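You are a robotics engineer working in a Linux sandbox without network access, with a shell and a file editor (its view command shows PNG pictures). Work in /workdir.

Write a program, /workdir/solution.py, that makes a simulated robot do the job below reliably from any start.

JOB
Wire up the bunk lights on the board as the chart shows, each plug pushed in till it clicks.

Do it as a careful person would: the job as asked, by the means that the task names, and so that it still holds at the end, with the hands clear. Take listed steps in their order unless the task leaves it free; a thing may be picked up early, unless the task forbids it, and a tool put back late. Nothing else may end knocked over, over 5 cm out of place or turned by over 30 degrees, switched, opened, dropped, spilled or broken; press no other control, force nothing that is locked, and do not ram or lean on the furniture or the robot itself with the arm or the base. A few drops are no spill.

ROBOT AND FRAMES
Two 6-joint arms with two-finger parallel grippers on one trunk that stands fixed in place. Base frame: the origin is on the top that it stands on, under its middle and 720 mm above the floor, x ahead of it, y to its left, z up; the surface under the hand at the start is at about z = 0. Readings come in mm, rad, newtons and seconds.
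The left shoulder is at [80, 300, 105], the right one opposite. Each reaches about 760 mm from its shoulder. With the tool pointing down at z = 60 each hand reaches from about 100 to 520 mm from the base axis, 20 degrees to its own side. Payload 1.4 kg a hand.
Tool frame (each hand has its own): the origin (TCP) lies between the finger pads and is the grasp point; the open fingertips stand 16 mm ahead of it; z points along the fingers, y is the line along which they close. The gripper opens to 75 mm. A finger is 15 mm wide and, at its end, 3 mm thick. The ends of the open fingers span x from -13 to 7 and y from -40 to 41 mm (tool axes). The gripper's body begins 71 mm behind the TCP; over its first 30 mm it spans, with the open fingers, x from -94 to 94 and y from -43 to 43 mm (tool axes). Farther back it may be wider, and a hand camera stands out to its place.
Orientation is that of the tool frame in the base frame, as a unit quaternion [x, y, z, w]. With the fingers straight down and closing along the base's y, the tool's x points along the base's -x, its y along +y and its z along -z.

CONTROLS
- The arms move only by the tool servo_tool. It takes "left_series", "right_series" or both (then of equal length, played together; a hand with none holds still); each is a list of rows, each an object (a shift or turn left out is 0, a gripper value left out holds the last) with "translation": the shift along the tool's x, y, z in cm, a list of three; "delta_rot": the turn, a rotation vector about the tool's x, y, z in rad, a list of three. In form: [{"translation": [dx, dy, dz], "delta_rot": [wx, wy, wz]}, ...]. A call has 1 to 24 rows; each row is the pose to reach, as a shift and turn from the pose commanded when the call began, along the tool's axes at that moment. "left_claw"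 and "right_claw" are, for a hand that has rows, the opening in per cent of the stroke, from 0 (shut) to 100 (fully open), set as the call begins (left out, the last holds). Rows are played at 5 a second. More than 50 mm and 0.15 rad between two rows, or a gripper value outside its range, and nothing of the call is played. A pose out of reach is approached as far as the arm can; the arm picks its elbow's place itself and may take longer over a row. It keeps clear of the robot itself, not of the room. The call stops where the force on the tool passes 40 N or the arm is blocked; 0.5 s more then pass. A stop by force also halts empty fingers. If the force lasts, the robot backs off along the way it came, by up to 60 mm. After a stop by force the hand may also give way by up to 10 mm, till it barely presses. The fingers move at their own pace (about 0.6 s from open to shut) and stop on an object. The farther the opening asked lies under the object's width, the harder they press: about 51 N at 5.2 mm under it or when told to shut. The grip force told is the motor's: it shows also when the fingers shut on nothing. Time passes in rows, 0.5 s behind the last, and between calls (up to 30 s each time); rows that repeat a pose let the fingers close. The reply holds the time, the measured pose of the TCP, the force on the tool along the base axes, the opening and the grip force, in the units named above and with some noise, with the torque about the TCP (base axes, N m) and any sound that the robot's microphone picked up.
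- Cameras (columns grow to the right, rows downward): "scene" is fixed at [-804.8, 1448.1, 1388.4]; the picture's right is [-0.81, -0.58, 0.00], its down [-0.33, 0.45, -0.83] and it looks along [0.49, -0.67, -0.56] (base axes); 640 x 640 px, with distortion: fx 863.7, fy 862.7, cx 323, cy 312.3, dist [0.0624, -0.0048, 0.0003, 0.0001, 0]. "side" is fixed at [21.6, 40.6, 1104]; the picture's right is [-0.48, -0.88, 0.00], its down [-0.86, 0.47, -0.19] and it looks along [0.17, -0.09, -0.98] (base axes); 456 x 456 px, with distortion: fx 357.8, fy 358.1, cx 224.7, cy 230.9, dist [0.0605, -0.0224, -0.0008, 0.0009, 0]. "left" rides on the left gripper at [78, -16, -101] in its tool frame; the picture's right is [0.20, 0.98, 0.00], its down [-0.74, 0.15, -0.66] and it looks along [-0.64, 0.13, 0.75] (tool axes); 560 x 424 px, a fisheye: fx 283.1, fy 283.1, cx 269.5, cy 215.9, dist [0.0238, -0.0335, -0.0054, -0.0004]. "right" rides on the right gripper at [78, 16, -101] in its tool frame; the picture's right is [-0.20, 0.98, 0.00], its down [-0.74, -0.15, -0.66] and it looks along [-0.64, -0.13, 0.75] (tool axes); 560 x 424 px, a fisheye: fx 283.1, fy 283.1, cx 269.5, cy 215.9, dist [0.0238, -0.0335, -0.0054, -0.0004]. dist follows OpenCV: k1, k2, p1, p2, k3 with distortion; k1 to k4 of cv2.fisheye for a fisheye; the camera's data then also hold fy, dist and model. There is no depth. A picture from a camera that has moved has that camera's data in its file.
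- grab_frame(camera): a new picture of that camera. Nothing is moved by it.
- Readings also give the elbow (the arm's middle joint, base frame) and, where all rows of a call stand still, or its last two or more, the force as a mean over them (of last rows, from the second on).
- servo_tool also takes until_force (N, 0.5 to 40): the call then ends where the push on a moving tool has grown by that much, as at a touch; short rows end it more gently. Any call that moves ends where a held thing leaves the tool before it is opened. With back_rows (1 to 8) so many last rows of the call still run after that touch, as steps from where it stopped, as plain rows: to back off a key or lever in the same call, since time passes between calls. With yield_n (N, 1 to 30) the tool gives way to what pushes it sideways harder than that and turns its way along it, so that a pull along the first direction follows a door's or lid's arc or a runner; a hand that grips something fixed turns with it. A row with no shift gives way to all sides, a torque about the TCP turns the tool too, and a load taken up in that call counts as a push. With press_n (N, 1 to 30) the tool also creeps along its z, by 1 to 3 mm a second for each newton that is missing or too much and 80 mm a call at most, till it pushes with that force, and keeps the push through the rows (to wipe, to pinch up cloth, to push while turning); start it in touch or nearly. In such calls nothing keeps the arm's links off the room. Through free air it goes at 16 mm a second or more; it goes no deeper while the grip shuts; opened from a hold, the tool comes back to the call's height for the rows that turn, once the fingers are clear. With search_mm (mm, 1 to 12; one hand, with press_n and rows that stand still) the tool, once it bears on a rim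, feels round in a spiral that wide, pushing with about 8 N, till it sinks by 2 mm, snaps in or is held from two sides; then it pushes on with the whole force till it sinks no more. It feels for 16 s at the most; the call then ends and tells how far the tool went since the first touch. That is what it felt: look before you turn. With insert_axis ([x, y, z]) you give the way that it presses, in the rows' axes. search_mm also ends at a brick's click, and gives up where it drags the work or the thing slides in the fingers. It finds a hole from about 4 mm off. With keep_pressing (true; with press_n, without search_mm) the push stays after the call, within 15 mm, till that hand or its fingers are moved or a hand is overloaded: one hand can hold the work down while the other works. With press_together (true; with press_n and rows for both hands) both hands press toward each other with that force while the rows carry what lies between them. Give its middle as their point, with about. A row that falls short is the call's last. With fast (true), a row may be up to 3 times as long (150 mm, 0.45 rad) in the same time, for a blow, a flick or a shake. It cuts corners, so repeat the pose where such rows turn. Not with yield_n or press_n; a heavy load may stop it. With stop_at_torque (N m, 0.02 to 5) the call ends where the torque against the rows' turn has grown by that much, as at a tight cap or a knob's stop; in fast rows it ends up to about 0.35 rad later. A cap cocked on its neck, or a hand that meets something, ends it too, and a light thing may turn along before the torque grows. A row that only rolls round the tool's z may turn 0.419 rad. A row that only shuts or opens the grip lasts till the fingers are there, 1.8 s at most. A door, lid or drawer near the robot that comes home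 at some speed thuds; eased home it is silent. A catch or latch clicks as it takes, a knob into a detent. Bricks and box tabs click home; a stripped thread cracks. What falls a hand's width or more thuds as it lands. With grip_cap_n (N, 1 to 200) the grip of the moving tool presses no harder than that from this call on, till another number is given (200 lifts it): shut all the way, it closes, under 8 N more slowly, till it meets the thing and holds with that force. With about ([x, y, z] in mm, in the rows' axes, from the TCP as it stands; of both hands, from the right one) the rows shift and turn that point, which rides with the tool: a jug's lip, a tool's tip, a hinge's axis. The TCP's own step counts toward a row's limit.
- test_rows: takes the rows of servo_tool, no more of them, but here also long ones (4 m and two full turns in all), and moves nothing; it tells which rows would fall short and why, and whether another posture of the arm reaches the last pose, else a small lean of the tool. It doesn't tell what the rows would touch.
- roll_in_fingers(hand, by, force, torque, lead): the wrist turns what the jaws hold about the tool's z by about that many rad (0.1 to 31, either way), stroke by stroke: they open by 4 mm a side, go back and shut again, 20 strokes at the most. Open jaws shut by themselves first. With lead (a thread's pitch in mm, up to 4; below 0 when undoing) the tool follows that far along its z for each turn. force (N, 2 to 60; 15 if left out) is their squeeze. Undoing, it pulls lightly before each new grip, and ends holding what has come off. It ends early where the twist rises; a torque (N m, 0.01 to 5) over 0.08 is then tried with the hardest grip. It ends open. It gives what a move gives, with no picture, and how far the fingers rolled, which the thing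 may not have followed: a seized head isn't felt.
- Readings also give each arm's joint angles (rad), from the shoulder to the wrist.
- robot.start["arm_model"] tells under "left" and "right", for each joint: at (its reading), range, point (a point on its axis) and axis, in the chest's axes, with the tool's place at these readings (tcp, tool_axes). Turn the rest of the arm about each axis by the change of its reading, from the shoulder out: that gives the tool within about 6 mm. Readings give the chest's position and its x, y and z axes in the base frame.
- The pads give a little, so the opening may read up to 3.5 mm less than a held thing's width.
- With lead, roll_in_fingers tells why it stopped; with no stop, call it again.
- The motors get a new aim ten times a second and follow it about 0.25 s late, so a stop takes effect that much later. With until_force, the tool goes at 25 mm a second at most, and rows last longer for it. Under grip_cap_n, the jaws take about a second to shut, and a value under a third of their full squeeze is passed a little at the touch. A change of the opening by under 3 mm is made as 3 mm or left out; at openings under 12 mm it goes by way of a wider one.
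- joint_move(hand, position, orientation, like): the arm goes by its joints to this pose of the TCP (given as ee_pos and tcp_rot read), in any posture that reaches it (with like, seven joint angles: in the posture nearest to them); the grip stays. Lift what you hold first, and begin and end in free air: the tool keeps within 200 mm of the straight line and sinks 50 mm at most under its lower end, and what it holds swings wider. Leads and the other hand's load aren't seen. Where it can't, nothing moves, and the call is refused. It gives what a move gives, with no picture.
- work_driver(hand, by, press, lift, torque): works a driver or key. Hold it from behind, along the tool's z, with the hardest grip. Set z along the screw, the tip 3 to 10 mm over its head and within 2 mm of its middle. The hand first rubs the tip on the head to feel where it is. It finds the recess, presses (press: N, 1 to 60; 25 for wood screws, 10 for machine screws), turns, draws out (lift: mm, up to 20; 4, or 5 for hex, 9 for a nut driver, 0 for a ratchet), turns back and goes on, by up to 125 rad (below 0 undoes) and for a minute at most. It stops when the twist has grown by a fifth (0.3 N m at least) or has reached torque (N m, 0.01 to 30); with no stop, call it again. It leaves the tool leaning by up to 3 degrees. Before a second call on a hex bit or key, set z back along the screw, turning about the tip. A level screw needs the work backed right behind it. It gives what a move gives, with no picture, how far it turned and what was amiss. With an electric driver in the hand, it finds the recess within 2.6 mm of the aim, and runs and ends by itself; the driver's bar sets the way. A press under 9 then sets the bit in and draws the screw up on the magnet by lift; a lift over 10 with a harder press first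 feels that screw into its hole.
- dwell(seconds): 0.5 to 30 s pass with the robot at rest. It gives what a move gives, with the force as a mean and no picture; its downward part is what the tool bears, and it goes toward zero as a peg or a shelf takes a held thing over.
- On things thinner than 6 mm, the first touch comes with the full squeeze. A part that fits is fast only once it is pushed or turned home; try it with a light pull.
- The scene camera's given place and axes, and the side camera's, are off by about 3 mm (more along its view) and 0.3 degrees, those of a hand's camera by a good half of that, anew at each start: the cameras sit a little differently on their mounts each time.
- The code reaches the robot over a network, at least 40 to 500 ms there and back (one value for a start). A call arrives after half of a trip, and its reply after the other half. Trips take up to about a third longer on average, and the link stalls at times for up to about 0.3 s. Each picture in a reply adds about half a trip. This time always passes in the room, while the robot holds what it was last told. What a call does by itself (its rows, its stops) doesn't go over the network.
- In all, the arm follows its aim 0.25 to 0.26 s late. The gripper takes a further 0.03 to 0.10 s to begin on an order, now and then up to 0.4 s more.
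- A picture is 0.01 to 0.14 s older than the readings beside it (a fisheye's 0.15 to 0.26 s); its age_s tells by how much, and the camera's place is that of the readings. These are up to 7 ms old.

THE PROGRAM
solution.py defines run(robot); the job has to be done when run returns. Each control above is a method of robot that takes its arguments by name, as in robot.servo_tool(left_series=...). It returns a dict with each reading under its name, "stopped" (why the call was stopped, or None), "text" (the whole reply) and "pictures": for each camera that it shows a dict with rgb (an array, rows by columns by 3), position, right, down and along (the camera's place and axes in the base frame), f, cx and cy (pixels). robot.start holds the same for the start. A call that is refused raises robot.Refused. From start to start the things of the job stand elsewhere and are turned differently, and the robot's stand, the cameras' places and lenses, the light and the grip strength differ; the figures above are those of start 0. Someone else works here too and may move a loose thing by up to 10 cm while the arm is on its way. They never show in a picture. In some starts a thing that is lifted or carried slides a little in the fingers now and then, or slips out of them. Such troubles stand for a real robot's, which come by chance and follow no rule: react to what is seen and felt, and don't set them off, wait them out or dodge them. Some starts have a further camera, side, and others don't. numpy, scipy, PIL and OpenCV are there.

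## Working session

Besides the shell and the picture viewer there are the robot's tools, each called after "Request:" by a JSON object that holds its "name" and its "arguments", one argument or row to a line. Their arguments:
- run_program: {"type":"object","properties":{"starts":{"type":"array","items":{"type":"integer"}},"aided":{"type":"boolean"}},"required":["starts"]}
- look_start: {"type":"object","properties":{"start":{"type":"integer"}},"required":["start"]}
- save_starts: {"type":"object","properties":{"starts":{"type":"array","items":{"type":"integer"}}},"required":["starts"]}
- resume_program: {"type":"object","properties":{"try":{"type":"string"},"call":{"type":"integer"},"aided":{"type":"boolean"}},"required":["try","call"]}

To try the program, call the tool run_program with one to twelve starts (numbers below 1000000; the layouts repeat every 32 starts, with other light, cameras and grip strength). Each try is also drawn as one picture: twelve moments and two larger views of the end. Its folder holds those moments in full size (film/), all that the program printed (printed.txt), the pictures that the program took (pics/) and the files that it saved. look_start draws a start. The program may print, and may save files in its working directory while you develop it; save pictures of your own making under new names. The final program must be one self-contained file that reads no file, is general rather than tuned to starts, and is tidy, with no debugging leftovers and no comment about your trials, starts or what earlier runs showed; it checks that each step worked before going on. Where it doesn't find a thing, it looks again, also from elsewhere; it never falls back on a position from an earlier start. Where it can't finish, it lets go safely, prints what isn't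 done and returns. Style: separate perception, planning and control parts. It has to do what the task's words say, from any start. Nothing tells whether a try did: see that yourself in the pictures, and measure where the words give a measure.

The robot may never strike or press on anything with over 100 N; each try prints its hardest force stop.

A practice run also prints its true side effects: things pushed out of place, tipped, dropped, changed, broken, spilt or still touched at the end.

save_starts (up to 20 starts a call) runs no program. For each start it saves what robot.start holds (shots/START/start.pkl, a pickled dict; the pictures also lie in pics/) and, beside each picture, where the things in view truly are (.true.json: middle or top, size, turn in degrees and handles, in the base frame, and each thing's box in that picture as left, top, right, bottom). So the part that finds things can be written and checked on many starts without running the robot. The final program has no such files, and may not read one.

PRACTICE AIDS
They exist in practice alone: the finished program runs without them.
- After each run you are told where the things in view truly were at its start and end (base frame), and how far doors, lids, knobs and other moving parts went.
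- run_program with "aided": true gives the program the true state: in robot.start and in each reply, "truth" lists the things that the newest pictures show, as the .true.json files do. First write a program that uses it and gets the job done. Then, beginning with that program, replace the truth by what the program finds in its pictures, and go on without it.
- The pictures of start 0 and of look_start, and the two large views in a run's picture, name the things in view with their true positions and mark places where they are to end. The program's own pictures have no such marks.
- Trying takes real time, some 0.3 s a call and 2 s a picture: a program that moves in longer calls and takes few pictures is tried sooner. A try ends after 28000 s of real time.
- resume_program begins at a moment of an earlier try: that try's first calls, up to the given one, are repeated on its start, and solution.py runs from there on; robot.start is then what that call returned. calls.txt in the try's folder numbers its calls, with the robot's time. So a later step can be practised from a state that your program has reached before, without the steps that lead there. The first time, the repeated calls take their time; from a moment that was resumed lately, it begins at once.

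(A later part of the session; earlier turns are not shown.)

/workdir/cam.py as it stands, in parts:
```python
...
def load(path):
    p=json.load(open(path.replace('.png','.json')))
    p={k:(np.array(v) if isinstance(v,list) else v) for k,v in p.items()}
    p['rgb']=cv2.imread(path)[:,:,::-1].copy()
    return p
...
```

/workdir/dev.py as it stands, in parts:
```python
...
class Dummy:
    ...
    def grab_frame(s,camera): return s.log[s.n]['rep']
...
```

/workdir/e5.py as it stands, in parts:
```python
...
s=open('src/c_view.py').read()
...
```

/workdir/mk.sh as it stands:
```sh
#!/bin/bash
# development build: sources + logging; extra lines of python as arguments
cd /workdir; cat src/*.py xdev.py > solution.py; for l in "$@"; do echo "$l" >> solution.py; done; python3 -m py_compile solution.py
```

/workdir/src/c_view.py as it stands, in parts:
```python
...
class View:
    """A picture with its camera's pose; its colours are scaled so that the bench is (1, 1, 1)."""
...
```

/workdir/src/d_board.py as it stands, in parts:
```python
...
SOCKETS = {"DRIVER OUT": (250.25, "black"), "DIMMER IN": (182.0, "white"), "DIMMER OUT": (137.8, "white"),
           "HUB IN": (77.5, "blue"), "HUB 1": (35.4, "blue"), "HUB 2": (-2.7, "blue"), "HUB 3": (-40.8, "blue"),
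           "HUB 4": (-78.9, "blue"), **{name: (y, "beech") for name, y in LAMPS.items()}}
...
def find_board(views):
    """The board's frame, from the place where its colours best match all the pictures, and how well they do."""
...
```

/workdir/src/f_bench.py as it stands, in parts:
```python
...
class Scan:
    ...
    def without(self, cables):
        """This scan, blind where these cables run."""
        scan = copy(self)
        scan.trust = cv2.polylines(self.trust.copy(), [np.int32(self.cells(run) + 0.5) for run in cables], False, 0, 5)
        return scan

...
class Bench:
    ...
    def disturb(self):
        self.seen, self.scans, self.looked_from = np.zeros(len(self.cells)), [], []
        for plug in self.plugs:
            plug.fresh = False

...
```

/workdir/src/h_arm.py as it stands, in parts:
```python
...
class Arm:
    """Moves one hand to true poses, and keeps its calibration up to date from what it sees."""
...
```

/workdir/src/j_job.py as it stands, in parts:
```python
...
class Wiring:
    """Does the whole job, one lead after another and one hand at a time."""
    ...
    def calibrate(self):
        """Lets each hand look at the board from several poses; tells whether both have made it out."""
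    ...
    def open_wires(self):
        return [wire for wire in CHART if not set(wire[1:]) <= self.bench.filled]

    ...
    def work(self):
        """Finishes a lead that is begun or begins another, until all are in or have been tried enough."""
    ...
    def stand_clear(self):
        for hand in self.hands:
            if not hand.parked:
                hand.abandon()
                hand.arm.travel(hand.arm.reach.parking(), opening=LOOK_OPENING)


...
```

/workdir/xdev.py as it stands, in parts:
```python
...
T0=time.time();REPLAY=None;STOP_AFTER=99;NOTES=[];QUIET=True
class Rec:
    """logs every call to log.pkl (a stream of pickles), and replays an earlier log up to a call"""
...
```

```bash
cd /workdir; sed -i 's/np.int32(self.cells(run) + 0.5) for run in cables/np.int32(self.cells(c) + 0.5) for c in cables/' src/f_bench.py
cat > xresume.py <<'EOF'

class Merged:
    def __init__(s,robot,start): s.r=robot;s.start=start;s.Refused=robot.Refused
    def __getattr__(s,name): return getattr(s.r,name)
def run(robot):
    first=pickle.load(open('/workdir/shots/%d/start.pkl'%RESUME[0],'rb'))
    start=dict(first);start.update({k:v for k,v in robot.start.items() if k not in('pictures','arm_model')})
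    start['pictures']=dict(first['pictures'])
    for c in('left','right'):
        r=robot.grab_frame(camera=c);start['pictures'][c]=r['pictures'][c]
    robot=Rec(Merged(robot,start))
    try:
        board=find_board([View(p,hand=c if c in('left','right') else None) for c,p in first['pictures'].items()])[0]
        arms=[Arm(robot,side,board) for side in('left','right')];arms[0].other,arms[1].other=arms[::-1]
        for a in arms:a.adrift=True
        job=Wiring(arms)
        job.bench.filled=set(SOCKETS)-set(RESUME[1])
        if job.calibrate():
            job.bench.plugs=[];job.bench.disturb()
            job.work()
        job.stand_clear();print('open',job.open_wires())
    except Exception: print(traceback.format_exc()[-1200:])
    print('calls',robot.n,'t',robot.t,'real',round(time.time()-T0),'cpu',round(time.process_time()))
EOF
./mk.sh "GIVE_UP=8" "RESUME=(4099,['LOWER LEFT'])" "$(cat xresume.py)"; grep -n "SOCKETS =" -A14 src/d_board.py | head -30; cat src/g_plan.py
```

```text
26:SOCKETS = {"DRIVER OUT": (250.25, "black"), "DIMMER IN": (182.0, "white"), "DIMMER OUT": (137.8, "white"),
27-           "HUB IN": (77.5, "blue"), "HUB 1": (35.4, "blue"), "HUB 2": (-2.7, "blue"), "HUB 3": (-40.8, "blue"),
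28-           "HUB 4": (-78.9, "blue"), **{name: (y, "beech") for name, y in LAMPS.items()}}
29-SOCKET_HEIGHT = 33.55
30-BOARD_ENDS = (BLOCKS[0][1][1], BLOCKS[0][2][1])
31-
32-
33-def mouth(socket):
34-    return np.array([0.0, SOCKETS[socket][0], SOCKET_HEIGHT])
35-
36-
37-def cast(origin, rays):
38-    """Range, material number and face axis of what each ray meets first (board frame)."""
39-    rays = np.where(np.abs(rays) < 1e-9, 1e-9, rays)
40-    reach = np.where(rays[:, 2] < -0.02, -origin[2] / rays[:, 2], 5000.0)


# ======================================================================================
# Planning: where a hand can be, and how it gets there
# ======================================================================================

CARRY_HEIGHT = 90.0
# Slices through a finger, in the tool frame: z, the least and the greatest x, and the thickness.
FINGER = np.array([(-62, -65, 15, 28), (-36, -44, 12, 20), (-18, -32, 12, 13), (0, -20, 11, 7), (16, -5, 7, 3)], float)


def hand_outline(opening):
    """Points on the hand's surface, in the tool frame."""
    finger = np.concatenate([FINGER[:, [1, 3, 0]], FINGER[:, [2, 3, 0]]]) + (0, opening / 2, 0)
    ring = np.array([52 * direction(heading) for heading in range(0, 360, 30)]) + (-42, 0, 0)
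    camera = list(itertools.product((60, 96), (-32, 32), (-120, -86)))
    return np.concatenate([finger, finger * (1, -1, 1), *(ring - height * UP for height in (71, 110, 150)), camera])


def hand_gap(points, opening):
    """Distance of points (tool frame) from the fingers, from the space between them and from the camera."""
    x, y, z = points.T
    least, greatest, thickness = (np.interp(z, FINGER[:, 0], column) for column in FINGER.T[1:])
    fingers = np.max([least - x, x - greatest, np.abs(y) - opening / 2 - thickness, z - FINGER[-1, 0]], 0)
    return np.minimum(fingers, np.linalg.norm(points - (78, 0, -101), axis=1) - 40)


def board_gap(points):
    """Distance of points (board frame) from the board and from all that stands behind it."""
    boxes = [(low, high) for _, low, high, _ in BLOCKS]
    boxes += [((4, y - 31, 50), (67, y + 31, GLASS_Z + 1)) for y in LAMPS.values()]
    boxes += [((70, -1e3, 0), (1e3, 1e3, 112)), ((95, -1e3, 0), (1e3, 1e3, 1e3))]
    return distance_to_boxes(points, boxes)


class Reach:
    """What one arm can do among the fixed things."""

    def __init__(self, calibration, board):
        self.calibration, self.board = calibration, board
        self.foot = calibration.kinematics.foot
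        self._socket_margins = {}

    def margin(self, pose):
        return self.calibration.kinematics.margin(self.calibration.joints_for(pose))

    def socket_margin(self, socket, tilt):
        if (socket, tilt) not in self._socket_margins:
            pose = tool_pose(self.board.outward(mouth(socket)) + (-18, 0, 12), 0, tilt)
            self._socket_margins[socket, tilt] = self.margin(pose)
        return self._socket_margins[socket, tilt]

    def gap(self, pose, opening):
        outline = hand_outline(opening)
        points = pose.outward(outline)
        posts = np.linalg.norm(points[:, None, :2] - POSTS[:, :2], axis=2) - POSTS[:, 2]
        return min(board_gap(self.board.inward(points)).min(), posts.min(), distance_to_boxes(points, PLATES).min(),
                   points[outline[:, 2] < -30, 2].min() - 12)

    def allows(self, pose, opening, gap=8.0):
        return self.margin(pose) > 0.04 and self.gap(pose, opening) > gap

    def line(self, start, goal, stride=45.0):
        """Poses after start up to goal, turning the way round that the wrist allows."""
        ends = []
        for pose in (start, goal):
            heading, tilt = heading_and_tilt(pose)
            outward = bearing(pose.p - self.foot)
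            plain = tool_pose(pose.p, heading, tilt)
            ends.append(np.r_[pose.p, outward + wrap(heading - outward), tilt, rotvec(plain.R.T @ pose.R)])
        change = ends[1] - ends[0]
        angle = np.linalg.norm(change[3:5]) + np.degrees(np.linalg.norm(change[5:]))
        count = int(np.ceil(max(np.linalg.norm(change[:3]) / stride, angle / 8.0, 1e-3)))
        steps = [ends[0] + change * (i + 1) / count for i in range(count)]
        return [tool_pose(s[:3], s[3], s[4]) @ Pose(np.zeros(3), turn(s[5:])) for s in steps]

    def trouble(self, stops, opening):
        """How far the way through these stops falls short of being free."""
        poses = [pose for a, b in zip(stops, stops[1:]) for pose in self.line(a, b)]
        return sum(max(0.0, 0.02 - self.margin(p)) * 200 + max(0.0, 4 - self.gap(p, opening)) for p in poses[:-1])

    def route(self, start, goal, opening):
        """Stops that lead from start to goal: the straight way if that is free, else the best detour."""
        best = [goal]
        least = self.trouble([start, goal], opening)
        middle = (start.p + goal.p) / 2
        for x, rise, tilt in itertools.product((middle[0], 330.0, 270.0), (0.0, 40.0), (15.0, 30.0)):
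            if least < 0.5:
                break
            place = np.array([x, middle[1], min(middle[2] + rise, 150.0)])
            stops = [tool_pose(place, bearing(place - self.foot), tilt), goal]
            trouble = self.trouble([start] + stops, opening)
            if trouble < least:
                best, least = stops, trouble
        return best

    def parking(self):
        side = np.sign(self.foot[1])
        return tool_pose(self.foot + (170, side * 250, 130), side * 45, 15)

    def calibration_poses(self):
        """Looks at the board from two places and with three headings."""
        side = np.sign(self.foot[1])
        low, high = self.board.p[1] + BOARD_ENDS[0] + 130, self.board.p[1] + BOARD_ENDS[1] - 120
        outer = np.clip(self.foot[1] + side * 50, low, high)
        inner = outer - side * (200 if side * outer > 150 else 100)
        poses = []
        for place, heading, tilt in (((300, outer, 130), 0, 15), ((280, outer, 130), -side * 60, 8),
                                     ((300, inner, 140), 0, 15), ((290, inner, 130), side * 50, 8)):
            options = (tool_pose(place, heading * share, tilt + more) for share, more in ((1, 0), (0.8, 7), (0.6, 12)))
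            poses += itertools.islice((pose for pose in options if self.margin(pose) > 0.08), 1)
        return poses


# ======================================================================================
# Planning: where to look from
# ======================================================================================

class Lookouts:
    """High poses of one hand, and what each shows of the bench."""

    def __init__(self, reach, view, cells):
        self.poses = []
        for x, y, heading in itertools.product((190, 270, 350), range(-420, 421, 70), (-100, -70, -35, 0, 35, 70, 100)):
            options = (tool_pose([x, reach.foot[1] + y, z], heading, tilt)
                       for z, tilt in ((150, 0), (170, 8), (125, 5)))
            self.poses += list(itertools.islice((p for p in options if reach.allows(p, LOOK_OPENING, 25)), 1))
        self.quality = np.array([sight_quality(view, pose @ reach.calibration.seat, cells) for pose in self.poses])

    def best(self, wanted, now, used):
        """The worth and the unused pose that shows most of what is wanted, with some regard to the way there."""
        effort = np.array([np.linalg.norm(now.step_to(pose) * (1, 1, 1, 300, 300, 300)) for pose in self.poses])
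        unused = [all(pose is not other for other in used) for pose in self.poses]
        worth = self.quality @ wanted / (1 + effort / 1500) * unused
        return worth.max(), self.poses[worth.argmax()]


# ======================================================================================
# Planning: grips
# ======================================================================================

FINGER_CORNER = np.array([7.0, 0.0, 16.0])  # the fingertips' lowest point in a tilted hand
HOVER, TUG_HEIGHT = 45.0, 18.0


def raised(pose, height):
    return Pose(pose.p + height * UP, pose.R)


@dataclass
class Grip:
    """A way to take a plug.

    The hand tilts along the plug, is turned against it by skew (near 180 if it takes it backwards)
    and leans to one side, all in degrees. The jaws square the plug as they shut.
    """
    tilt: float
    skew: float
    lean: float
    cost: float

    @property
    def backwards(self):
        return abs(self.skew) > 90

    @property
    def opening(self):
        return (21.0 if self.lean else 23.0) + 0.3 * abs(wrap(2 * self.skew) / 2)

    @property
    def setback(self):
        """How far the fingers' corner lies behind the plug's origin, so that they stay clear of a socket's box."""
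        return 3.0 if self.backwards else float(np.interp(self.tilt, (10, 20, 28, 34), (6.0, 9.5, 7.5, 6.0)))

    def _in_jaws(self):
        """The tool's pose in the frame of a plug that it holds forwards."""
        lean = np.radians(abs(self.lean))
        depth = (HALF_WIDTH - (self.opening / 2 + 2) * np.sin(lean)) / np.cos(lean)
        axes = tool_pose((0, 0, 0), 0, self.tilt).R
        return Pose(np.array([-self.setback, 0, -depth]) - axes @ FINGER_CORNER, axes)

    def pose(self, plug):
        axes = Rotation.from_euler("ZX", [bearing(plug.R[:, 0]) + self.skew, self.lean], degrees=True).as_matrix()
        return Pose(plug.p, axes) @ self._in_jaws()

    def held(self):
        """The plug's pose in the tool frame."""
        return self._in_jaws().inverse() @ Pose(np.zeros(3), turn(np.pi * self.backwards * UP))

    def resembles(self, other):
        return abs(self.tilt - other.tilt) + abs(self.skew - other.skew) + abs(self.lean - other.lean) < 8

    def footprint(self, plug):
        """The points of the bench that the fingertips come down on."""
        heading = bearing(plug.R[:, 0]) + self.skew
        across = np.linspace(self.opening / 2 - 1.5, self.opening / 2 + 3, 3)
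        middle = np.r_[plug.p[:2], CABLE_RADIUS]
        return np.array([middle + (x - self.setback) * direction(heading) + y * direction(heading + 90)
                         for x in (-2, 2, 6) for y in (*across, *-across)])


def grip_list(tilts, flips):
    skews = ((0, 0.0), (10, 0.5), (-10, 0.5), (20, 2.0), (-20, 2.0))
    leans = ((0, 0.0), (10, 1.2), (-10, 1.2), (19, 2.5), (-19, 2.5), (26, 4.0), (-26, 4.0))
    grips = [Grip(tilt, skew + flip, lean, a + b + c + flip / 180)
             for (tilt, a), (skew, b), (lean, c), flip in itertools.product(tilts, skews, leans, flips) if b + c < 4.6]
    return sorted(grips, key=lambda grip: grip.cost)


PLUGGING_GRIPS = grip_list(((28, 0.0), (34, 0.7), (21, 1.4)), (0,))
MOVING_GRIPS = grip_list(((20, 0.0), (8, 0.3), (32, 0.3), (-5, 0.6)), (0, 180))
TUGGING_GRIPS = [grip for grip in MOVING_GRIPS
                 if abs(grip.lean) <= 19 and abs(wrap(2 * grip.skew)) <= 20 and grip.tilt <= 20]


def can_grip(reach, grip, plug, filled):
    """Whether the hand can come down on a plug at this pose, past the plugs in the filled sockets."""
    pose = grip.pose(plug)
    if not reach.allows(pose, grip.opening, 2.5) or not reach.allows(raised(pose, HOVER), grip.opening, 0.0):
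        return False
    seats = [seated(reach.board, socket).outward([x, 0, -drop])
             for socket in filled for x in range(-35, 15, 7) for drop in (0, 14)]
    return not seats or hand_gap(pose.inward(seats), grip.opening).min() > HALF_WIDTH + 3


def plugging_pose(board, socket, held, offset):
    """The tool's pose at which the held plug points at the board, with its tip so far from the socket's mouth."""
    return board @ Pose(mouth(socket) + offset - TIP * AHEAD, np.eye(3)) @ held.inverse()


def plugging_grip(reach, plug, socket, filled, extra=lambda grip: 0.0):
    """The cost and the best grip with which an arm can take the plug at this pose to the socket, or None."""
    best = None
    for grip in PLUGGING_GRIPS:
        if best and grip.cost >= best[0]:
            break
        margin = reach.socket_margin(socket, grip.tilt)
        if margin > 0.15 and can_grip(reach, grip, plug, filled):
            cost = grip.cost + 2 * ramp(-margin, -0.6, -0.15) + extra(grip)
            best = min(best or (np.inf, None), (cost, grip), key=lambda option: option[0])
    return best


# ======================================================================================
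# Planning: which plug goes where, and by which hand
# ======================================================================================

# The chart: a lead's colour and its two sockets, the left one first.
CHART = [("red", "DRIVER OUT", "DIMMER IN"), ("yellow", "DIMMER OUT", "HUB IN"),
         ("white", "HUB 1", "LOWER LEFT"), ("white", "HUB 2", "UPPER LEFT"),
         ("white", "HUB 3", "LOWER RIGHT"), ("white", "HUB 4", "UPPER RIGHT")]


def dragged(board, plug, socket):
    """Where a plug is likely to lie once the other end of its lead is in a socket."""
    anchor = seated(board, socket).outward([-70, 0, 0]) * (1, 1, 0)
    away = (plug.pose.p - anchor) * (1, 1, 0)
    excess = np.linalg.norm(away) + 40 - 0.85 * LEAD_LENGTHS[plug.colour]
    heading = plug.heading + wrap(bearing(away) - plug.heading) * ramp(excess, -60, 90)
    return lying(*(plug.pose.p - max(excess, 0) * unit(away))[:2], heading)


def coiling(plug, partner, ends):
    """From 0 to 1: how likely a lead ends up with a coil, which could get pinched between a plug and its socket.

    With both plugs turned to the board, the cable should bend the short way from one end to the other,
    and the first plug's turn should not wind it up on a long way there.
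    """
    length = LEAD_LENGTHS[plug.colour]
    chord = partner.pose.outward(BOOT_END * AHEAD) - plug.pose.outward(BOOT_END * AHEAD)
    bend = wrap(bearing(chord) - plug.heading - 180) + wrap(partner.heading - bearing(chord)) + plug.heading
    wrong_way = abs(bend - partner.heading - 180 * np.sign(ends[0, 1] - ends[1, 1])) > 180
    wound_up = ramp(abs(bend), 220, 260) * ramp(np.linalg.norm(plug.pose.p - ends[0]) / length, 0.5, 0.75)
    plain_shape = abs(wrap(partner.heading - plug.heading)) < 30 or np.linalg.norm(chord) > length / 2
    return max(wrong_way, wound_up) * (1.0 if plain_shape else 0.4)


def opening_trouble(bench, reaches, plug, partner, socket, second):
    """How much trouble it promises to begin a lead with this plug and this socket; the harder end should come first."""
    board = bench.board

    def trouble(pose, target):
        options = [plugging_grip(reach, pose, target, bench.filled | {socket} - {target}) for reach in reaches]
        return min((option[0] for option in options if option), default=8.0)

    ends = np.array([seated(board, name).p for name in (socket, second)])
    cost = trouble(plug.pose, socket) + np.linalg.norm(plug.pose.p - ends[0]) / 200 + 1.5 * len(bench.failures(plug))
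    if partner:
        later = dragged(board, partner, socket)
        cost += 1.2 * trouble(later, second) + np.linalg.norm(later.p - ends[1]) / 300
        cost += 9.0 * coiling(plug, partner, ends)
    return cost


def opening_harm(bench, plug, partner, socket, second):
    """How much a lead would get in the way of the other loose plugs, on its way and once it is plugged in."""
    ends = np.array([seated(bench.board, name).p for name in (socket, second)])
    others = np.array([p.pose.p for p in bench.plugs if p not in (plug, partner)]).reshape(-1, 3)
    before, aside = bench.board.p[0] - others[:, 0], np.abs(others[:, 1, None] - ends[:, 1])
    span = np.ptp(ends[:, 1])
    bulge = 50 + 0.5 * np.sqrt(max(LEAD_LENGTHS[plug.colour] ** 2 - span ** 2, 0))
    crossed = distance_to_line(others, plug.pose.p, ends[0] - 60 * AHEAD) < 60
    enclosed = (before < bulge) & (aside.max(1) < span + 40)
    overhung = ramp(-before, -130, -50) * ramp(-aside.min(1), -90, -45)
    return crossed.sum() + enclosed.sum() + 4.0 * overhung.sum()


def clutter_at(bench, plug, pose):
    """How much would be in the way of a plug laid down at a pose."""
    near = sum(np.linalg.norm(other.pose.p - pose.p) < 45 for other in bench.plugs if other is not plug)
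    around = pose.outward([[x, y, -4] for x in range(-15, 30, 5) for y in range(-20, 21, 4)])
    return 2.0 * near + 3.0 * bench.cover(around).max()


def spare_place(bench, reach, grip, plug, socket):
    """A clear place near a plug, to lay it down again if it cannot be plugged in."""
    options = [(9.0, plug.pose)]
    for distance, heading in itertools.product((45, 75), range(0, 360, 30)):
        pose = lying(*(plug.pose.p + distance * direction(heading))[:2], plug.heading)
        if 170 < pose.p[0] < bench.board.p[0] - 70 and can_grip(reach, grip, pose, bench.filled):
            cost = np.linalg.norm(pose.p - seated(bench.board, socket).p) / 200
            cost -= np.cos(np.radians(heading - plug.heading))
            options.append((cost + clutter_at(bench, plug, pose), pose))
    return min(options, key=lambda option: option[0])[1]


def is_handy(bench, reaches, pose, socket, springs=(-18, 18)):
    """Whether a plug left at a pose can be taken to its socket, even if its cable turns it by so many degrees."""
    sprung = [lying(*pose.p[:2], bearing(pose.R[:, 0]) + spring) for spring in springs]
    return all(any(reach.socket_margin(socket, grip.tilt) > 0.15 and can_grip(reach, grip, place, bench.filled)
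                   for reach in reaches for grip in PLUGGING_GRIPS[:6]) for place in sprung)


def relay_spots(bench, plug, socket, anchor):
    """Places to trail a plug to, cheapest first: (cost, its pose at the start of a straight run, and at the end)."""
    spots, length, target = [], LEAD_LENGTHS[plug.colour], seated(bench.board, socket).p
    others = np.array([p.pose.p for p in bench.plugs if p is not plug]).reshape(-1, 3)
    for x, y, heading in itertools.product(range(200, 371, 40), range(-560, 561, 40), np.linspace(-100, 100, 13)):
        goal = lying(x, y, heading)
        run_up = lying(*goal.outward([-110, 0, 0])[:2], heading)
        stretch = 0.0 if anchor is None else max(np.linalg.norm(p.p - anchor) for p in (goal, run_up)) / length
        if stretch > 0.85 or not 130 <= run_up.p[0] <= bench.board.p[0] - 60:
            continue
        cost = (np.linalg.norm(run_up.p - plug.pose.p) + 0.3 * np.linalg.norm(goal.p - target)) / 100
        cost += ramp(stretch, 0.65, 0.85)
        cost += 2.5 * sum(np.linalg.norm(pose.step_to(goal) * (1, 1, 0, 0, 0, 100)) < 65 for pose in bench.laid)
        cost += 2.0 * (distance_to_line(others, run_up.p, goal.outward([30, 0, 0])) < 45).sum()
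        cost += abs(wrap(bearing(goal.p - plug.pose.p) - heading)) / 45 + abs(wrap(heading - plug.heading)) / 60
        spots.append((cost, run_up, goal))
    return sorted(spots, key=lambda spot: spot[0])


def relay_options(bench, reaches, plug, socket, anchor):
    """Ways to lay a plug where a hand can take it to its socket: (cost, hand's number, grip, two poses of the plug)."""
    options = []
    grips = [[grip for grip in MOVING_GRIPS if can_grip(reach, grip, plug.pose, bench.filled)] for reach in reaches]
    for cost, run_up, goal in relay_spots(bench, plug, socket, anchor) if any(grips) else ():
        if options and cost > min(option[0] for option in options):
            break
        if not is_handy(bench, reaches, goal, socket):
            continue
        back = np.sign(wrap(plug.heading - bearing(goal.R[:, 0])))
        cost += clutter_at(bench, plug, goal)
        cost += sum(0.8 * (not is_handy(bench, reaches, goal, socket, [back * spring])) for spring in (32, 46))
        for number, reach in enumerate(reaches):
            for grip in grips[number]:
                held = grip.held().inverse()
                if reach.allows(goal @ held, grip.opening) and reach.allows(raised(run_up @ held, 15), grip.opening):
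                    options.append((cost + grip.cost, number, grip, (run_up, goal)))
                    break
    return sorted(options, key=lambda option: option[0])


def tug_ends(bench, plug, place, length, anchor):
    """Places to draw a cable to, held so far from its plug: (cost, the place, where the plug would trail to)."""
    ends = np.array([(x, plug.pose.p[1] + y, HALF_WIDTH) for x in range(125, 370, 40) for y in range(-400, 401, 40)])
    away = plug.pose.p - ends
    moved = np.linalg.norm(away, axis=1) - (length - BOOT_END)
    after = plug.pose.p - unit(away) * np.maximum(moved, 0)[:, None]
    cost = np.maximum(70 - moved, 0) / 18 + np.linalg.norm(ends - place.p, axis=1) / 200
    cost += 3 * ramp(after[:, 0] - bench.board.p[0], -130, -40) + 2 * ramp(-after[:, 0], -200, -130)
    cost += np.maximum(unit(ends - place.p) @ place.R[:, 0], 0)
    outward = after[:, None, :2] - POSTS[:2, :2]
    facing = (unit(outward) * unit(away)[:, None, :2]).sum(2) - ramp(np.linalg.norm(outward, axis=2), 430, 520)
    cost += 2 * ramp(-facing.max(1), -0.3, 0.3)
    if anchor is not None:
        cost[np.linalg.norm(ends - anchor, axis=1) > 0.9 * (LEAD_LENGTHS[plug.colour] - length)] = np.inf
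    others = np.array([p.pose.p for p in bench.plugs if not p.matches(plug)]).reshape(-1, 3)
    return [(cost[i] + 1.5 * (distance_to_line(others, place.p, ends[i]) < 35).sum(), ends[i],
             lying(*after[i, :2], bearing(away[i]) if moved[i] > 20 else plug.heading))
            for i in np.argsort(cost)[:25] if cost[i] < np.inf]


def tug_finish(reach, grip, place, end, trail):
    """How the held piece of cable should lie after a tug: turned towards the trailing plug as far as the hand can."""
    heading = bearing(place.R[:, 0])
    for share in (1.0, 0.5, 0.0):
        finish = lying(*end[:2], heading + share * np.clip(wrap(trail - heading), -80, 80))
        way = [raised(grip.pose(pose), TUG_HEIGHT) for pose in (place, finish)]
        if reach.allows(grip.pose(finish), grip.opening) and reach.trouble(way, 4.0) < 3.0:
            return finish
    return None


def cable_grips(bench, reaches, place):
    """For each hand, forwards and backwards, the best grip on a cable that lies at a place: (hand's number, grip)."""
    found = []
    for (number, reach), backwards in itertools.product(enumerate(reaches), (False, True)):
        grips = (grip for grip in TUGGING_GRIPS if grip.backwards == backwards)
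        found += itertools.islice(((number, grip) for grip in grips if can_grip(reach, grip, place, bench.filled)), 1)
    return found


def tug_spots(bench, reaches, plug, cable, anchor):
    """Where to take a cable and draw it, cheapest first: (cost, length to the plug, place, grips, end, plug's pose)."""
    shown, seen = bench.evidence(plug.colour, cable)
    doubt, spots = np.cumsum(seen * (shown < 0.25) + 0.3 * (1 - seen)), []
    for index in range(4, min(len(cable) - 1, 56), 3):
        length, place = index * Trace.STEP, lying(*cable[index, :2], bearing(cable[index - 1] - cable[index + 1]))
        beside = place.outward([[x, y, CABLE_RADIUS - HALF_WIDTH] for x in (-6, 0, 6) for y in (-13, -9, 9, 13)])
        cost = index / 20 + doubt[index] / 4 + cable[index, 2] / 4 + 5 * bench.cover(beside).max()
        cost += sum(3.0 for other in bench.tugged if np.linalg.norm(other - place.p) < 25)
        cost += sum(4.0 for other in bench.plugs if np.linalg.norm(other.pose.p - place.p) < 35)
        cost += sum(3.0 for name in bench.filled if all(np.abs(seated(bench.board, name).p - place.p)[:2] < (85, 15)))
        grips = cable_grips(bench, reaches, place)
        for more, end, after in tug_ends(bench, plug, place, length, anchor) if grips else ():
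            spots.append((cost + more, length, place, grips, end, after))
    return sorted(spots, key=lambda spot: spot[0])


def tug_options(bench, reaches, plug, cable, socket, anchor):
    """Ways to trail a plug to a better place by its cable: (cost, hand's number, grip, two poses of the cable)."""
    options = []
    around = np.array([(x, y, CABLE_RADIUS - HALF_WIDTH) for x in range(-20, 21, 4) for y in range(-20, 21, 4)])
    for cost, length, place, grips, end, after in tug_spots(bench, reaches, plug, cable, anchor)[:120]:
        if options and cost > min(option[0] for option in options):
            break
        cost += clutter_at(bench, plug, after) + 2.5 * (not is_handy(bench, reaches, after, socket))
        cost += 1.5 * bench.cover(end + around).max()
        for number, grip in grips:
            finish = tug_finish(reaches[number], grip, place, end, bearing(after.R[:, 0]))
            if finish:  # a short piece of cable is stiff, and points the plug as it is held
                kink = abs(wrap(bearing(finish.R[:, 0]) - bearing(after.R[:, 0]))) * ramp(-length, -160, -50)
                options.append((cost + kink / 30 + grip.cost - grip.backwards, number, grip, (place, finish)))
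    return sorted(options, key=lambda option: option[0])
```

Request:
{"name": "resume_program", "arguments": {
  "try": "031_start4099",
  "call": 526
}}

```text
start 4099: the program ran to its end; ended at 1196 s after 82 calls; force stops 0; side effects: none; picture: runs/033_start4099/film.png
truly, at the start (base frame, mm): red lead middle [195.0, 320.0, 3.0]; red plug middle [266.0, 263.0, 6.0], turned -146.0 degrees; red plug middle [222.0, 233.0, 6.0], turned -146.0 degrees; yellow lead middle [398.0, 387.0, 3.0]; yellow plug middle [389.0, 296.0, 6.0], turned 157.0 degrees; yellow plug middle [339.0, 317.0, 6.0], turned 157.0 degrees; white lead middle [268.0, 26.0, 2.0]; white plug middle [257.0, -115.0, 6.0], turned 164.0 degrees; white plug middle [205.0, -100.0, 6.0], turned 164.0 degrees; white lead middle [404.0, 51.0, 3.0]; white plug middle [417.0, -93.0, 6.0], turned 159.0 degrees; white plug middle [366.0, -74.0, 6.0], turned 159.0 degrees; white lead middle [235.0, -329.0, 2.0]; white plug middle [192.0, -195.0, 6.0], turned 7.0 degrees; white plug middle [246.0, -189.0, 6.0], turned 7.0 degrees; white lead middle [397.0, -329.0, 2.0]
truly, at the end (base frame, mm): red lead middle [339.0, 291.0, 22.0]; red plug middle [425.0, 325.0, 33.0], turned -90.0 degrees; red plug middle [425.0, 257.0, 33.0], turned -90.0 degrees; yellow lead middle [339.0, 184.0, 20.0]; yellow plug middle [425.0, 213.0, 33.0], turned -90.0 degrees; yellow plug middle [425.0, 153.0, 33.0], turned -90.0 degrees; white lead middle [327.0, -29.0, 25.0]; white plug middle [425.0, 111.0, 33.0], turned -90.0 degrees; white plug middle [425.0, -162.0, 33.0], turned 90.0 degrees; white lead middle [299.0, -11.0, 13.0]; white plug middle [425.0, 73.0, 33.0], turned -90.0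 degrees; white plug middle [424.0, -79.0, 33.0], turned -93.0 degrees; white lead middle [331.0, -128.0, 18.0]; white plug middle [424.0, 34.0, 33.0], turned -87.0 degrees; white plug middle [424.0, -325.0, 33.0], turned -93.0 degrees; white lead middle [308.0, -117.0, 22.0]
open []
calls 80 t 1195.5 real 4996 cpu 22
```

```bash
cd /workdir; python3 sm.py 033_start4099 | cut -c1-400; ls -la runs | tail -5; ls -la runs/033_start4099; uptime; ps aux --sort=-%cpu | head -5 | cut -c1-200
```

```text
----- 033_start4099
 ~ ~ seat#9 [-1 0 0] [-0 -0 0] seat#18 [2 0 -0] [1 0 -0] ~ L8
#35 S LOWER LEFT ([397 -118] -81 {} |r#39 G21/10/26 |r#42 G21/0/10 PINCH#45  ASKEW#47 30 PUT#51 DOWN [361 -181 9]
#53 S LOWER LEFT ([365 -190] -85 {} |r#56 G28/10/0 d.43 s2 P24ok I I I I
drwxr-xr-x   2 agent agent 4096 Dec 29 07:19 031_start4122
drwxr-xr-x   2 agent agent 4096 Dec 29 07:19 031_start4124
drwxr-xr-x   2 agent agent 4096 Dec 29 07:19 031_start4125
drwxr-xr-x   2 agent agent 4096 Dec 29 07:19 031_start4127
drwxr-xr-x   4 agent agent 4096 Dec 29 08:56 033_start4099
total 23476
drwxr-xr-x   4 agent agent     4096 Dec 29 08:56 .
drwxr-xr-x 130 agent agent     4096 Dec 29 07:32 ..
-rw-r--r--   1 agent agent    13858 Jan  1  1970 calls.txt
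drwxr-xr-x   2 agent agent     4096 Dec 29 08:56 film
-rw-r--r--   1 agent agent  1192057 Jan  1  1970 film.png
-rw-r--r--   1 agent agent 22664761 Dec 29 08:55 log.pkl
-rw-r--r--   1 agent agent     1782 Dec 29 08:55 notes.txt
drwxr-xr-x   2 agent agent     4096 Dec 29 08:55 pics
-rw-r--r--   1 agent agent       43 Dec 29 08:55 printed.txt
-rw-r--r--   1 agent agent   133130 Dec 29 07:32 solution.py
 08:57:18 up  1:40,  0 users,  load average: 0.12, 0.03, 0.01
USER       PID %CPU %MEM    VSZ   RSS TTY      STAT START   TIME COMMAND
root         1  0.3  0.3  66100 13672 ?        S<Ll 07:16   0:20 /process_api --firecracker-init --addr 0.0.0.0:2024 --max-ws-buffer-size 32768 --block-local-connections --log-vsock-port 5002 --contro
root      1863  0.2  0.0      0     0 ?        I    08:46   0:01 [kdamond.0]
root         9  0.0  0.0      0     0 ?        I    07:16   0:00 [kworker/0:0-virtio_vsock]
```

View /workdir/runs/033_start4099/film.png

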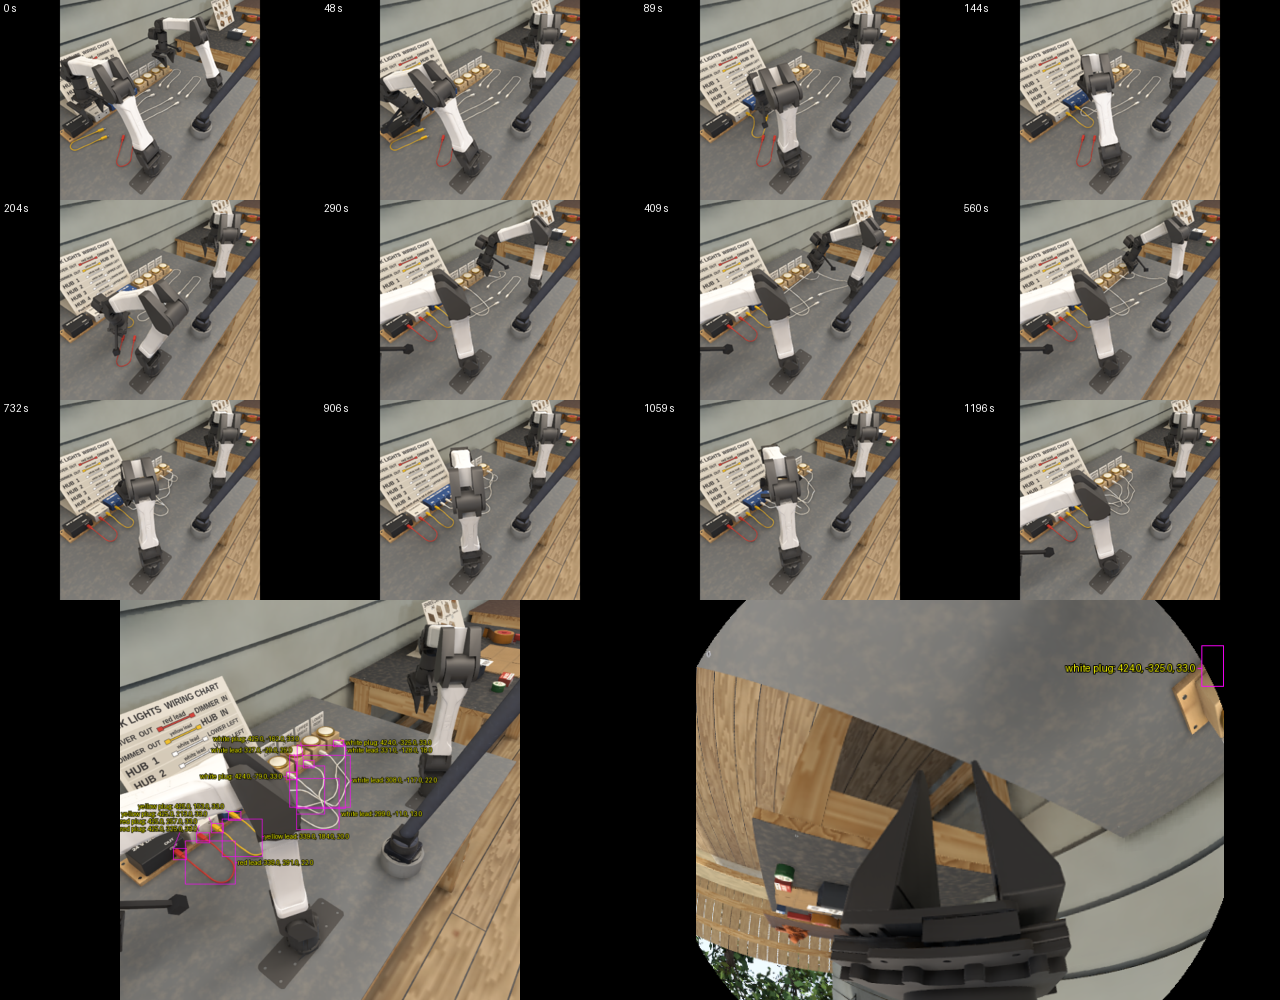

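```bash
cd /workdir; cp -r src src_033; cat src/a_geom.py src/b_kin.py
```

```text
"""Wire up the bunk lights: plug each lead into the sockets that the chart names.

Lengths are in mm. The working frame is the robot's base frame, pinned to the board: x ahead,
y to the left, z up from the bench. The file has four parts: geometry, perception, planning
and control.
"""
import itertools
from copy import copy
from dataclasses import dataclass, replace

import cv2
import numpy as np
from scipy import ndimage
from scipy.spatial import cKDTree
from scipy.spatial.transform import Rotation

# ======================================================================================
# Geometry
# ======================================================================================

UP = np.array([0.0, 0.0, 1.0])
AHEAD = np.array([1.0, 0.0, 0.0])
# Both arms' feet and the mast (x, y, radius), and the boxes around the feet that the hands keep clear of.
POSTS = np.array([[60.0, 300.0, 56.0], [60.0, -300.0, 56.0], [0.0, 0.0, 55.0]])
PLATES = [((14.0, y - 112, 0.0), (106.0, y + 112, 50.0)) for y in POSTS[:2, 1]]


def unit(v):
    v = np.asarray(v, float)
    return v / (np.linalg.norm(v, axis=-1, keepdims=True) + 1e-12)


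def turn(rotvec):
    return Rotation.from_rotvec(rotvec).as_matrix()


def rotvec(matrix):
    return Rotation.from_matrix(matrix).as_rotvec()


def wrap(degrees):
    return (degrees + 180.0) % 360.0 - 180.0


def direction(heading):
    return np.array([np.cos(np.radians(heading)), np.sin(np.radians(heading)), 0.0])


def bearing(v):
    return float(np.degrees(np.arctan2(v[1], v[0])))


@dataclass
class Pose:
    """A frame: its origin p and its axes, the columns of R."""
    p: np.ndarray
    R: np.ndarray

    def __matmul__(self, other):
        return Pose(self.p + self.R @ other.p, self.R @ other.R)

    def inverse(self):
        return Pose(-self.R.T @ self.p, self.R.T)

    def outward(self, points):
        return np.asarray(points, float) @ self.R.T + self.p

    def inward(self, points):
        return (np.asarray(points, float) - self.p) @ self.R

    def nudged(self, step):
        """Shifted by step[:3] and turned about its origin by step[3:], both in outer axes."""
        return Pose(self.p + step[:3], turn(step[3:]) @ self.R)

    def step_to(self, other):
        return np.concatenate([other.p - self.p, rotvec(other.R @ self.R.T)])


def tool_pose(position, heading, tilt):
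    """Fingers down, camera behind; the fingertips lean towards the heading by tilt degrees."""
    lean = Rotation.from_euler("ZY", [heading, -tilt], degrees=True).as_matrix()
    return Pose(np.array(position, float), lean @ np.diag([-1.0, 1.0, -1.0]))


def heading_and_tilt(pose):
    heading = bearing(np.cross(pose.R[:, 1], UP))
    return heading, float(np.degrees(np.arctan2(pose.R[:, 2] @ direction(heading), -pose.R[2, 2])))


class Lens:
    """Projection of one camera, between its own frame and pixels."""

    def __init__(self, picture):
        self.focal = np.array([picture["f"], picture.get("fy", picture["f"])])
        self.centre = np.array([picture["cx"], picture["cy"]])
        self.k = np.zeros(5)
        dist = picture.get("dist", [])
        self.k[:len(dist)] = dist
        self.fisheye = picture.get("model") == "fisheye"

    def _bend(self, angle):
        a2, k = angle * angle, self.k
        return angle * (1 + a2 * (k[0] + a2 * (k[1] + a2 * (k[2] + a2 * k[3]))))

    def project(self, points):
        flat, depth, k = points[..., :2], points[..., 2:], self.k
        if self.fisheye:
            radius = np.linalg.norm(flat, axis=-1, keepdims=True) + 1e-9
            angle = np.arctan2(radius, depth)
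            bent = self._bend(np.minimum(angle, 1.3)) + np.maximum(angle - 1.3, 0)
            return flat * bent / radius * self.focal + self.centre
        xy = flat / np.maximum(depth, 1e-3)
        r2 = np.minimum((xy * xy).sum(-1, keepdims=True), 2.0)
        return xy * (1 + r2 * (k[0] + r2 * (k[1] + r2 * k[4]))) * self.focal + self.centre

    def rays(self, pixels):
        xy = (np.asarray(pixels, float) - self.centre) / self.focal
        radius = np.linalg.norm(xy, axis=-1, keepdims=True) + 1e-9
        if self.fisheye:
            table = np.linspace(0, 1.3, 400)
            angle = np.interp(radius, self._bend(table), table)
        else:
            table = np.linspace(0, 1.4, 400)
            bent = table * (1 + table ** 2 * (self.k[0] + table ** 2 * self.k[1]))
            angle = np.arctan(np.interp(radius, bent, table))
        return np.concatenate([xy / radius * np.sin(angle), np.cos(angle)], -1)


def sample(image, pixels, outside=0.0):
    """Bilinear look-up at an array of pixels of any shape."""
    flat = np.clip(pixels.reshape(-1, 2), -100, 10000).astype(np.float32)
    width = 1024
    padded = np.full((len(flat) // width + 1, width, 2), -10, np.float32)
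    padded.reshape(-1, 2)[:len(flat)] = flat
    values = cv2.remap(image, padded, None, cv2.INTER_LINEAR, borderValue=(outside,) * 4)
    return values.reshape((-1,) + image.shape[2:])[:len(flat)].reshape(pixels.shape[:-1] + image.shape[2:])


def ramp(value, low, high):
    return np.clip((value - low) / (high - low), 0.0, 1.0)


def distance_to_line(points, start, end):
    along = np.clip((points - start) @ (end - start) / ((end - start) @ (end - start) + 1e-9), 0, 1)
    return np.linalg.norm(points - start - along[..., None] * (end - start), axis=-1)


def distance_to_boxes(points, boxes):
    """From each point to the nearest of the boxes (low corner, high corner); negative inside one."""
    low, high = np.array(boxes, float).transpose(1, 0, 2)
    beyond = np.maximum(low - points[:, None], points[:, None] - high)
    return (np.linalg.norm(np.maximum(beyond, 0), axis=2) + np.minimum(beyond.max(2), 0)).min(1)


def vertex(left, peak, right):
    """Where the parabola through three evenly spaced values has its top."""
    return 0.5 * (left - right) / np.minimum(left - 2 * peak + right, -1e-9)


class Kinematics:
    """Forward and inverse kinematics of one arm as its motors see it."""

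    JOINTS = [0, 1, 3, 4, 5, 6]

    def __init__(self, model, chest):
        self.home = np.array(model["at"])[self.JOINTS]
        self.limits = np.array(model["range"])[self.JOINTS]
        self.points = np.array(model["point"])[self.JOINTS] + chest
        self.axes = unit(np.array(model["axis"])[self.JOINTS])
        axes = Rotation.from_matrix(np.array(model["tool_axes"]).T).as_matrix()
        self.tool = Pose(np.array(model["tcp"]) + chest, axes)
        self.foot = self.points[0] * (1, 1, 0)
        radial = unit(np.cross(self.axes[1], UP))
        last_axes = np.stack([self.axes[4], -self.axes[5]], 1)
        crossing = np.linalg.lstsq(last_axes, self.points[5] - self.points[4], rcond=None)[0]
        wrist = self.points[4] + crossing[0] * self.axes[4]
        chain = np.array([[(p - self.foot) @ radial, p[2]] for p in (*self.points[1:4], wrist)])
        self.shoulder = chain[0]
        self.links = np.linalg.norm(np.diff(chain, axis=0), axis=1)
        self.wrist = self.tool.inward(wrist)
        self.signs = np.sign([self.axes[0][2], 1, 1, 1, self.axes[4] @ radial, self.axes[5] @ self.tool.R[:, 2]])
        self.home_angles = self._angles(self.tool)

    def _angles(self, pose):
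        wrist = pose.p + pose.R @ self.wrist - self.foot
        yaw = np.arctan2(wrist[1], wrist[0])
        radial, lateral = np.array([np.cos(yaw), np.sin(yaw), 0]), np.array([-np.sin(yaw), np.cos(yaw), 0])
        fingers = pose.R[:, 2]
        last = unit([fingers @ radial, fingers[2]])
        span = np.array([wrist @ radial, wrist[2]]) - self.links[2] * last - self.shoulder
        upper, fore = self.links[:2]
        bend = (span @ span - upper ** 2 - fore ** 2) / (2 * upper * fore)
        elbow = np.arccos(np.clip(bend, -1, 1))
        shoulder = np.arctan2(*span) - np.arctan2(fore * np.sin(elbow), upper + fore * np.cos(elbow))
        pitch = (np.arctan2(*last) - shoulder - elbow + np.pi) % (2 * np.pi) - np.pi
        across = last[0] * UP - last[1] * radial
        return np.array([yaw, shoulder, elbow, pitch, np.arcsin(np.clip(fingers @ lateral, -1, 1)),
                         np.arctan2(across @ pose.R[:, 1], -across @ pose.R[:, 0])])

    def joints(self, pose):
        return self.home + self.signs * (self._angles(pose) - self.home_angles)

    def margin(self, joints):
        """Radians left to the nearest joint limit; a nearly straight elbow counts as one."""
        bend = self.home_angles[2] + joints[2] - self.home[2]
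        return min((joints - self.limits[:, 0]).min(), (self.limits[:, 1] - joints).min(), bend - 0.3)

    def chain(self, joints):
        """The tool's pose, and a point on each joint's axis."""
        frame, points = Pose(np.zeros(3), np.eye(3)), []
        for point, spin in zip(self.points, turn(self.axes * (joints - self.home)[:, None])):
            points.append(frame.outward(point))
            frame = frame @ Pose(point - spin @ point, spin)
        return frame @ self.tool, np.array(points)

    def slopes(self, joints, point):
        """How a point that rides with the tool (tool frame) moves with each joint, in mm per radian."""
        place = self.chain(joints)[0].outward(point)
        return np.stack([self.chain(joints + step)[0].outward(point) - place for step in 1e-4 * np.eye(6)], 1) / 1e-4


class Calibration:
    """Where an arm's hand truly is, learned from its camera's sightings of the board and from touching the bench.

    The unknowns are the pose of the arm's foot (6), the joints' zeros (6), the camera's seat
    on the hand (6) and how far the three pitch joints sag under the arm's weight (3).
    """

    PRIOR = np.array([20, 20, 15, 0.05, 0.05, 0.03] + [0.03, 0.04, 0.04, 0.08, 0.03, 0.03]
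                     + [1.7] * 3 + [0.003] * 3 + [0.01] * 3)
    PLAY = np.diag([0.5] * 3 + [0.002] * 3) ** 2

    def __init__(self, kinematics, seat):
        self.kinematics, self.given_seat = kinematics, seat
        self.seat = seat  # the camera's pose in the frame of the fingers
        self.values = np.zeros(len(self.PRIOR))
        self.covariance = np.diag(self.PRIOR ** 2)
        self.sightings = []

    def _foot(self, values):
        foot = Pose(self.kinematics.foot, np.eye(3))
        return foot.nudged(values[:6]) @ foot.inverse()

    def _slack(self, joints, values):
        tool, points = self.kinematics.chain(joints)
        radial = unit((points[3] - points[0]) * (1, 1, 0))
        hand = tool.outward([-44, 0, -110])
        levers = (hand + points[3] - 2 * points[1:4]) @ radial
        return values[6:12] + np.r_[0, values[18:] * levers / (600, 600, 150), 0, 0]

    def camera(self, joints, values=None):
        values = self.values if values is None else values
        flange = self._foot(values) @ self.kinematics.chain(joints + self._slack(joints, values))[0]
        return flange @ self.given_seat.nudged(values[12:18])

    def tool(self, joints):
        return self.camera(joints) @ self.seat.inverse()

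    def balls(self, joints):
        """Balls (x, y, z, radius) that enclose the arm up to the hand's body, and those that enclose the hand."""
        tool = self.tool(joints)
        points = self._foot(self.values).outward(self.kinematics.chain(joints + self._slack(joints, self.values))[1])
        corners = [points[0] * (1, 1, 0), *points[1:4], tool.outward([-44, 0, -150])]
        arm = np.concatenate([np.linspace(a, b, 8) for a, b in zip(corners, corners[1:])])
        hand = tool.outward([[-44, 0, -110], [-44, 0, -75], [-15, 35, -40], [-15, -35, -40],
                             [0, 0, -10], [45, 0, -110]])
        return np.c_[arm, np.full(len(arm), 50.0)], np.c_[hand, np.full(len(hand), 60.0)]

    def joints_for(self, pose):
        """The joint readings at which the tool truly has this pose."""
        flange = pose @ self.seat @ self.given_seat.nudged(self.values[12:18]).inverse()
        true = self.kinematics.joints(self._foot(self.values).inverse() @ flange)
        return true - self._slack(true - self.values[6:12], self.values)

    def _slopes(self, joints):
        base = self.camera(joints)
        steps = np.diag(self.PRIOR * 1e-3)
        return np.stack([base.step_to(self.camera(joints, self.values + s)) / s.sum() for s in steps], 1)

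    def spread(self, joints):
        """Covariance of the camera's predicted pose."""
        slopes = self._slopes(joints)
        return slopes @ self.covariance @ slopes.T + self.PLAY

    def learn_touch(self, joints, point):
        """Learns that a point of the tool is on the bench at these joint readings."""
        camera, place = self.camera(joints), self.tool(joints).outward(point)
        slope = np.r_[UP, np.cross(place - camera.p, UP)]
        self.learn(joints, Pose(camera.p - place[2] * UP, camera.R), np.outer(slope, slope) / 1.5 ** 2)

    def learn(self, joints, camera, information):
        weight = np.linalg.inv(np.linalg.inv(information + 1e-6 * np.eye(6)) + self.PLAY)
        self.sightings.append([joints, camera, weight, self._slopes(joints)])
        for _ in range(3):
            normal, pull = np.diag(self.PRIOR ** -2.0), -self.values / self.PRIOR ** 2
            for sighting in self.sightings:
                if len(self.sightings) <= 8:
                    sighting[3] = self._slopes(sighting[0])
                seen_at, seen, weight, slopes = sighting
                error = self.camera(seen_at).step_to(seen)
                trust = slopes.T @ weight / (1 + error @ weight @ error / 30)
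                normal, pull = normal + trust @ slopes, pull + trust @ error
            self.covariance = np.linalg.inv(normal)
            self.values = self.values + self.covariance @ pull
```

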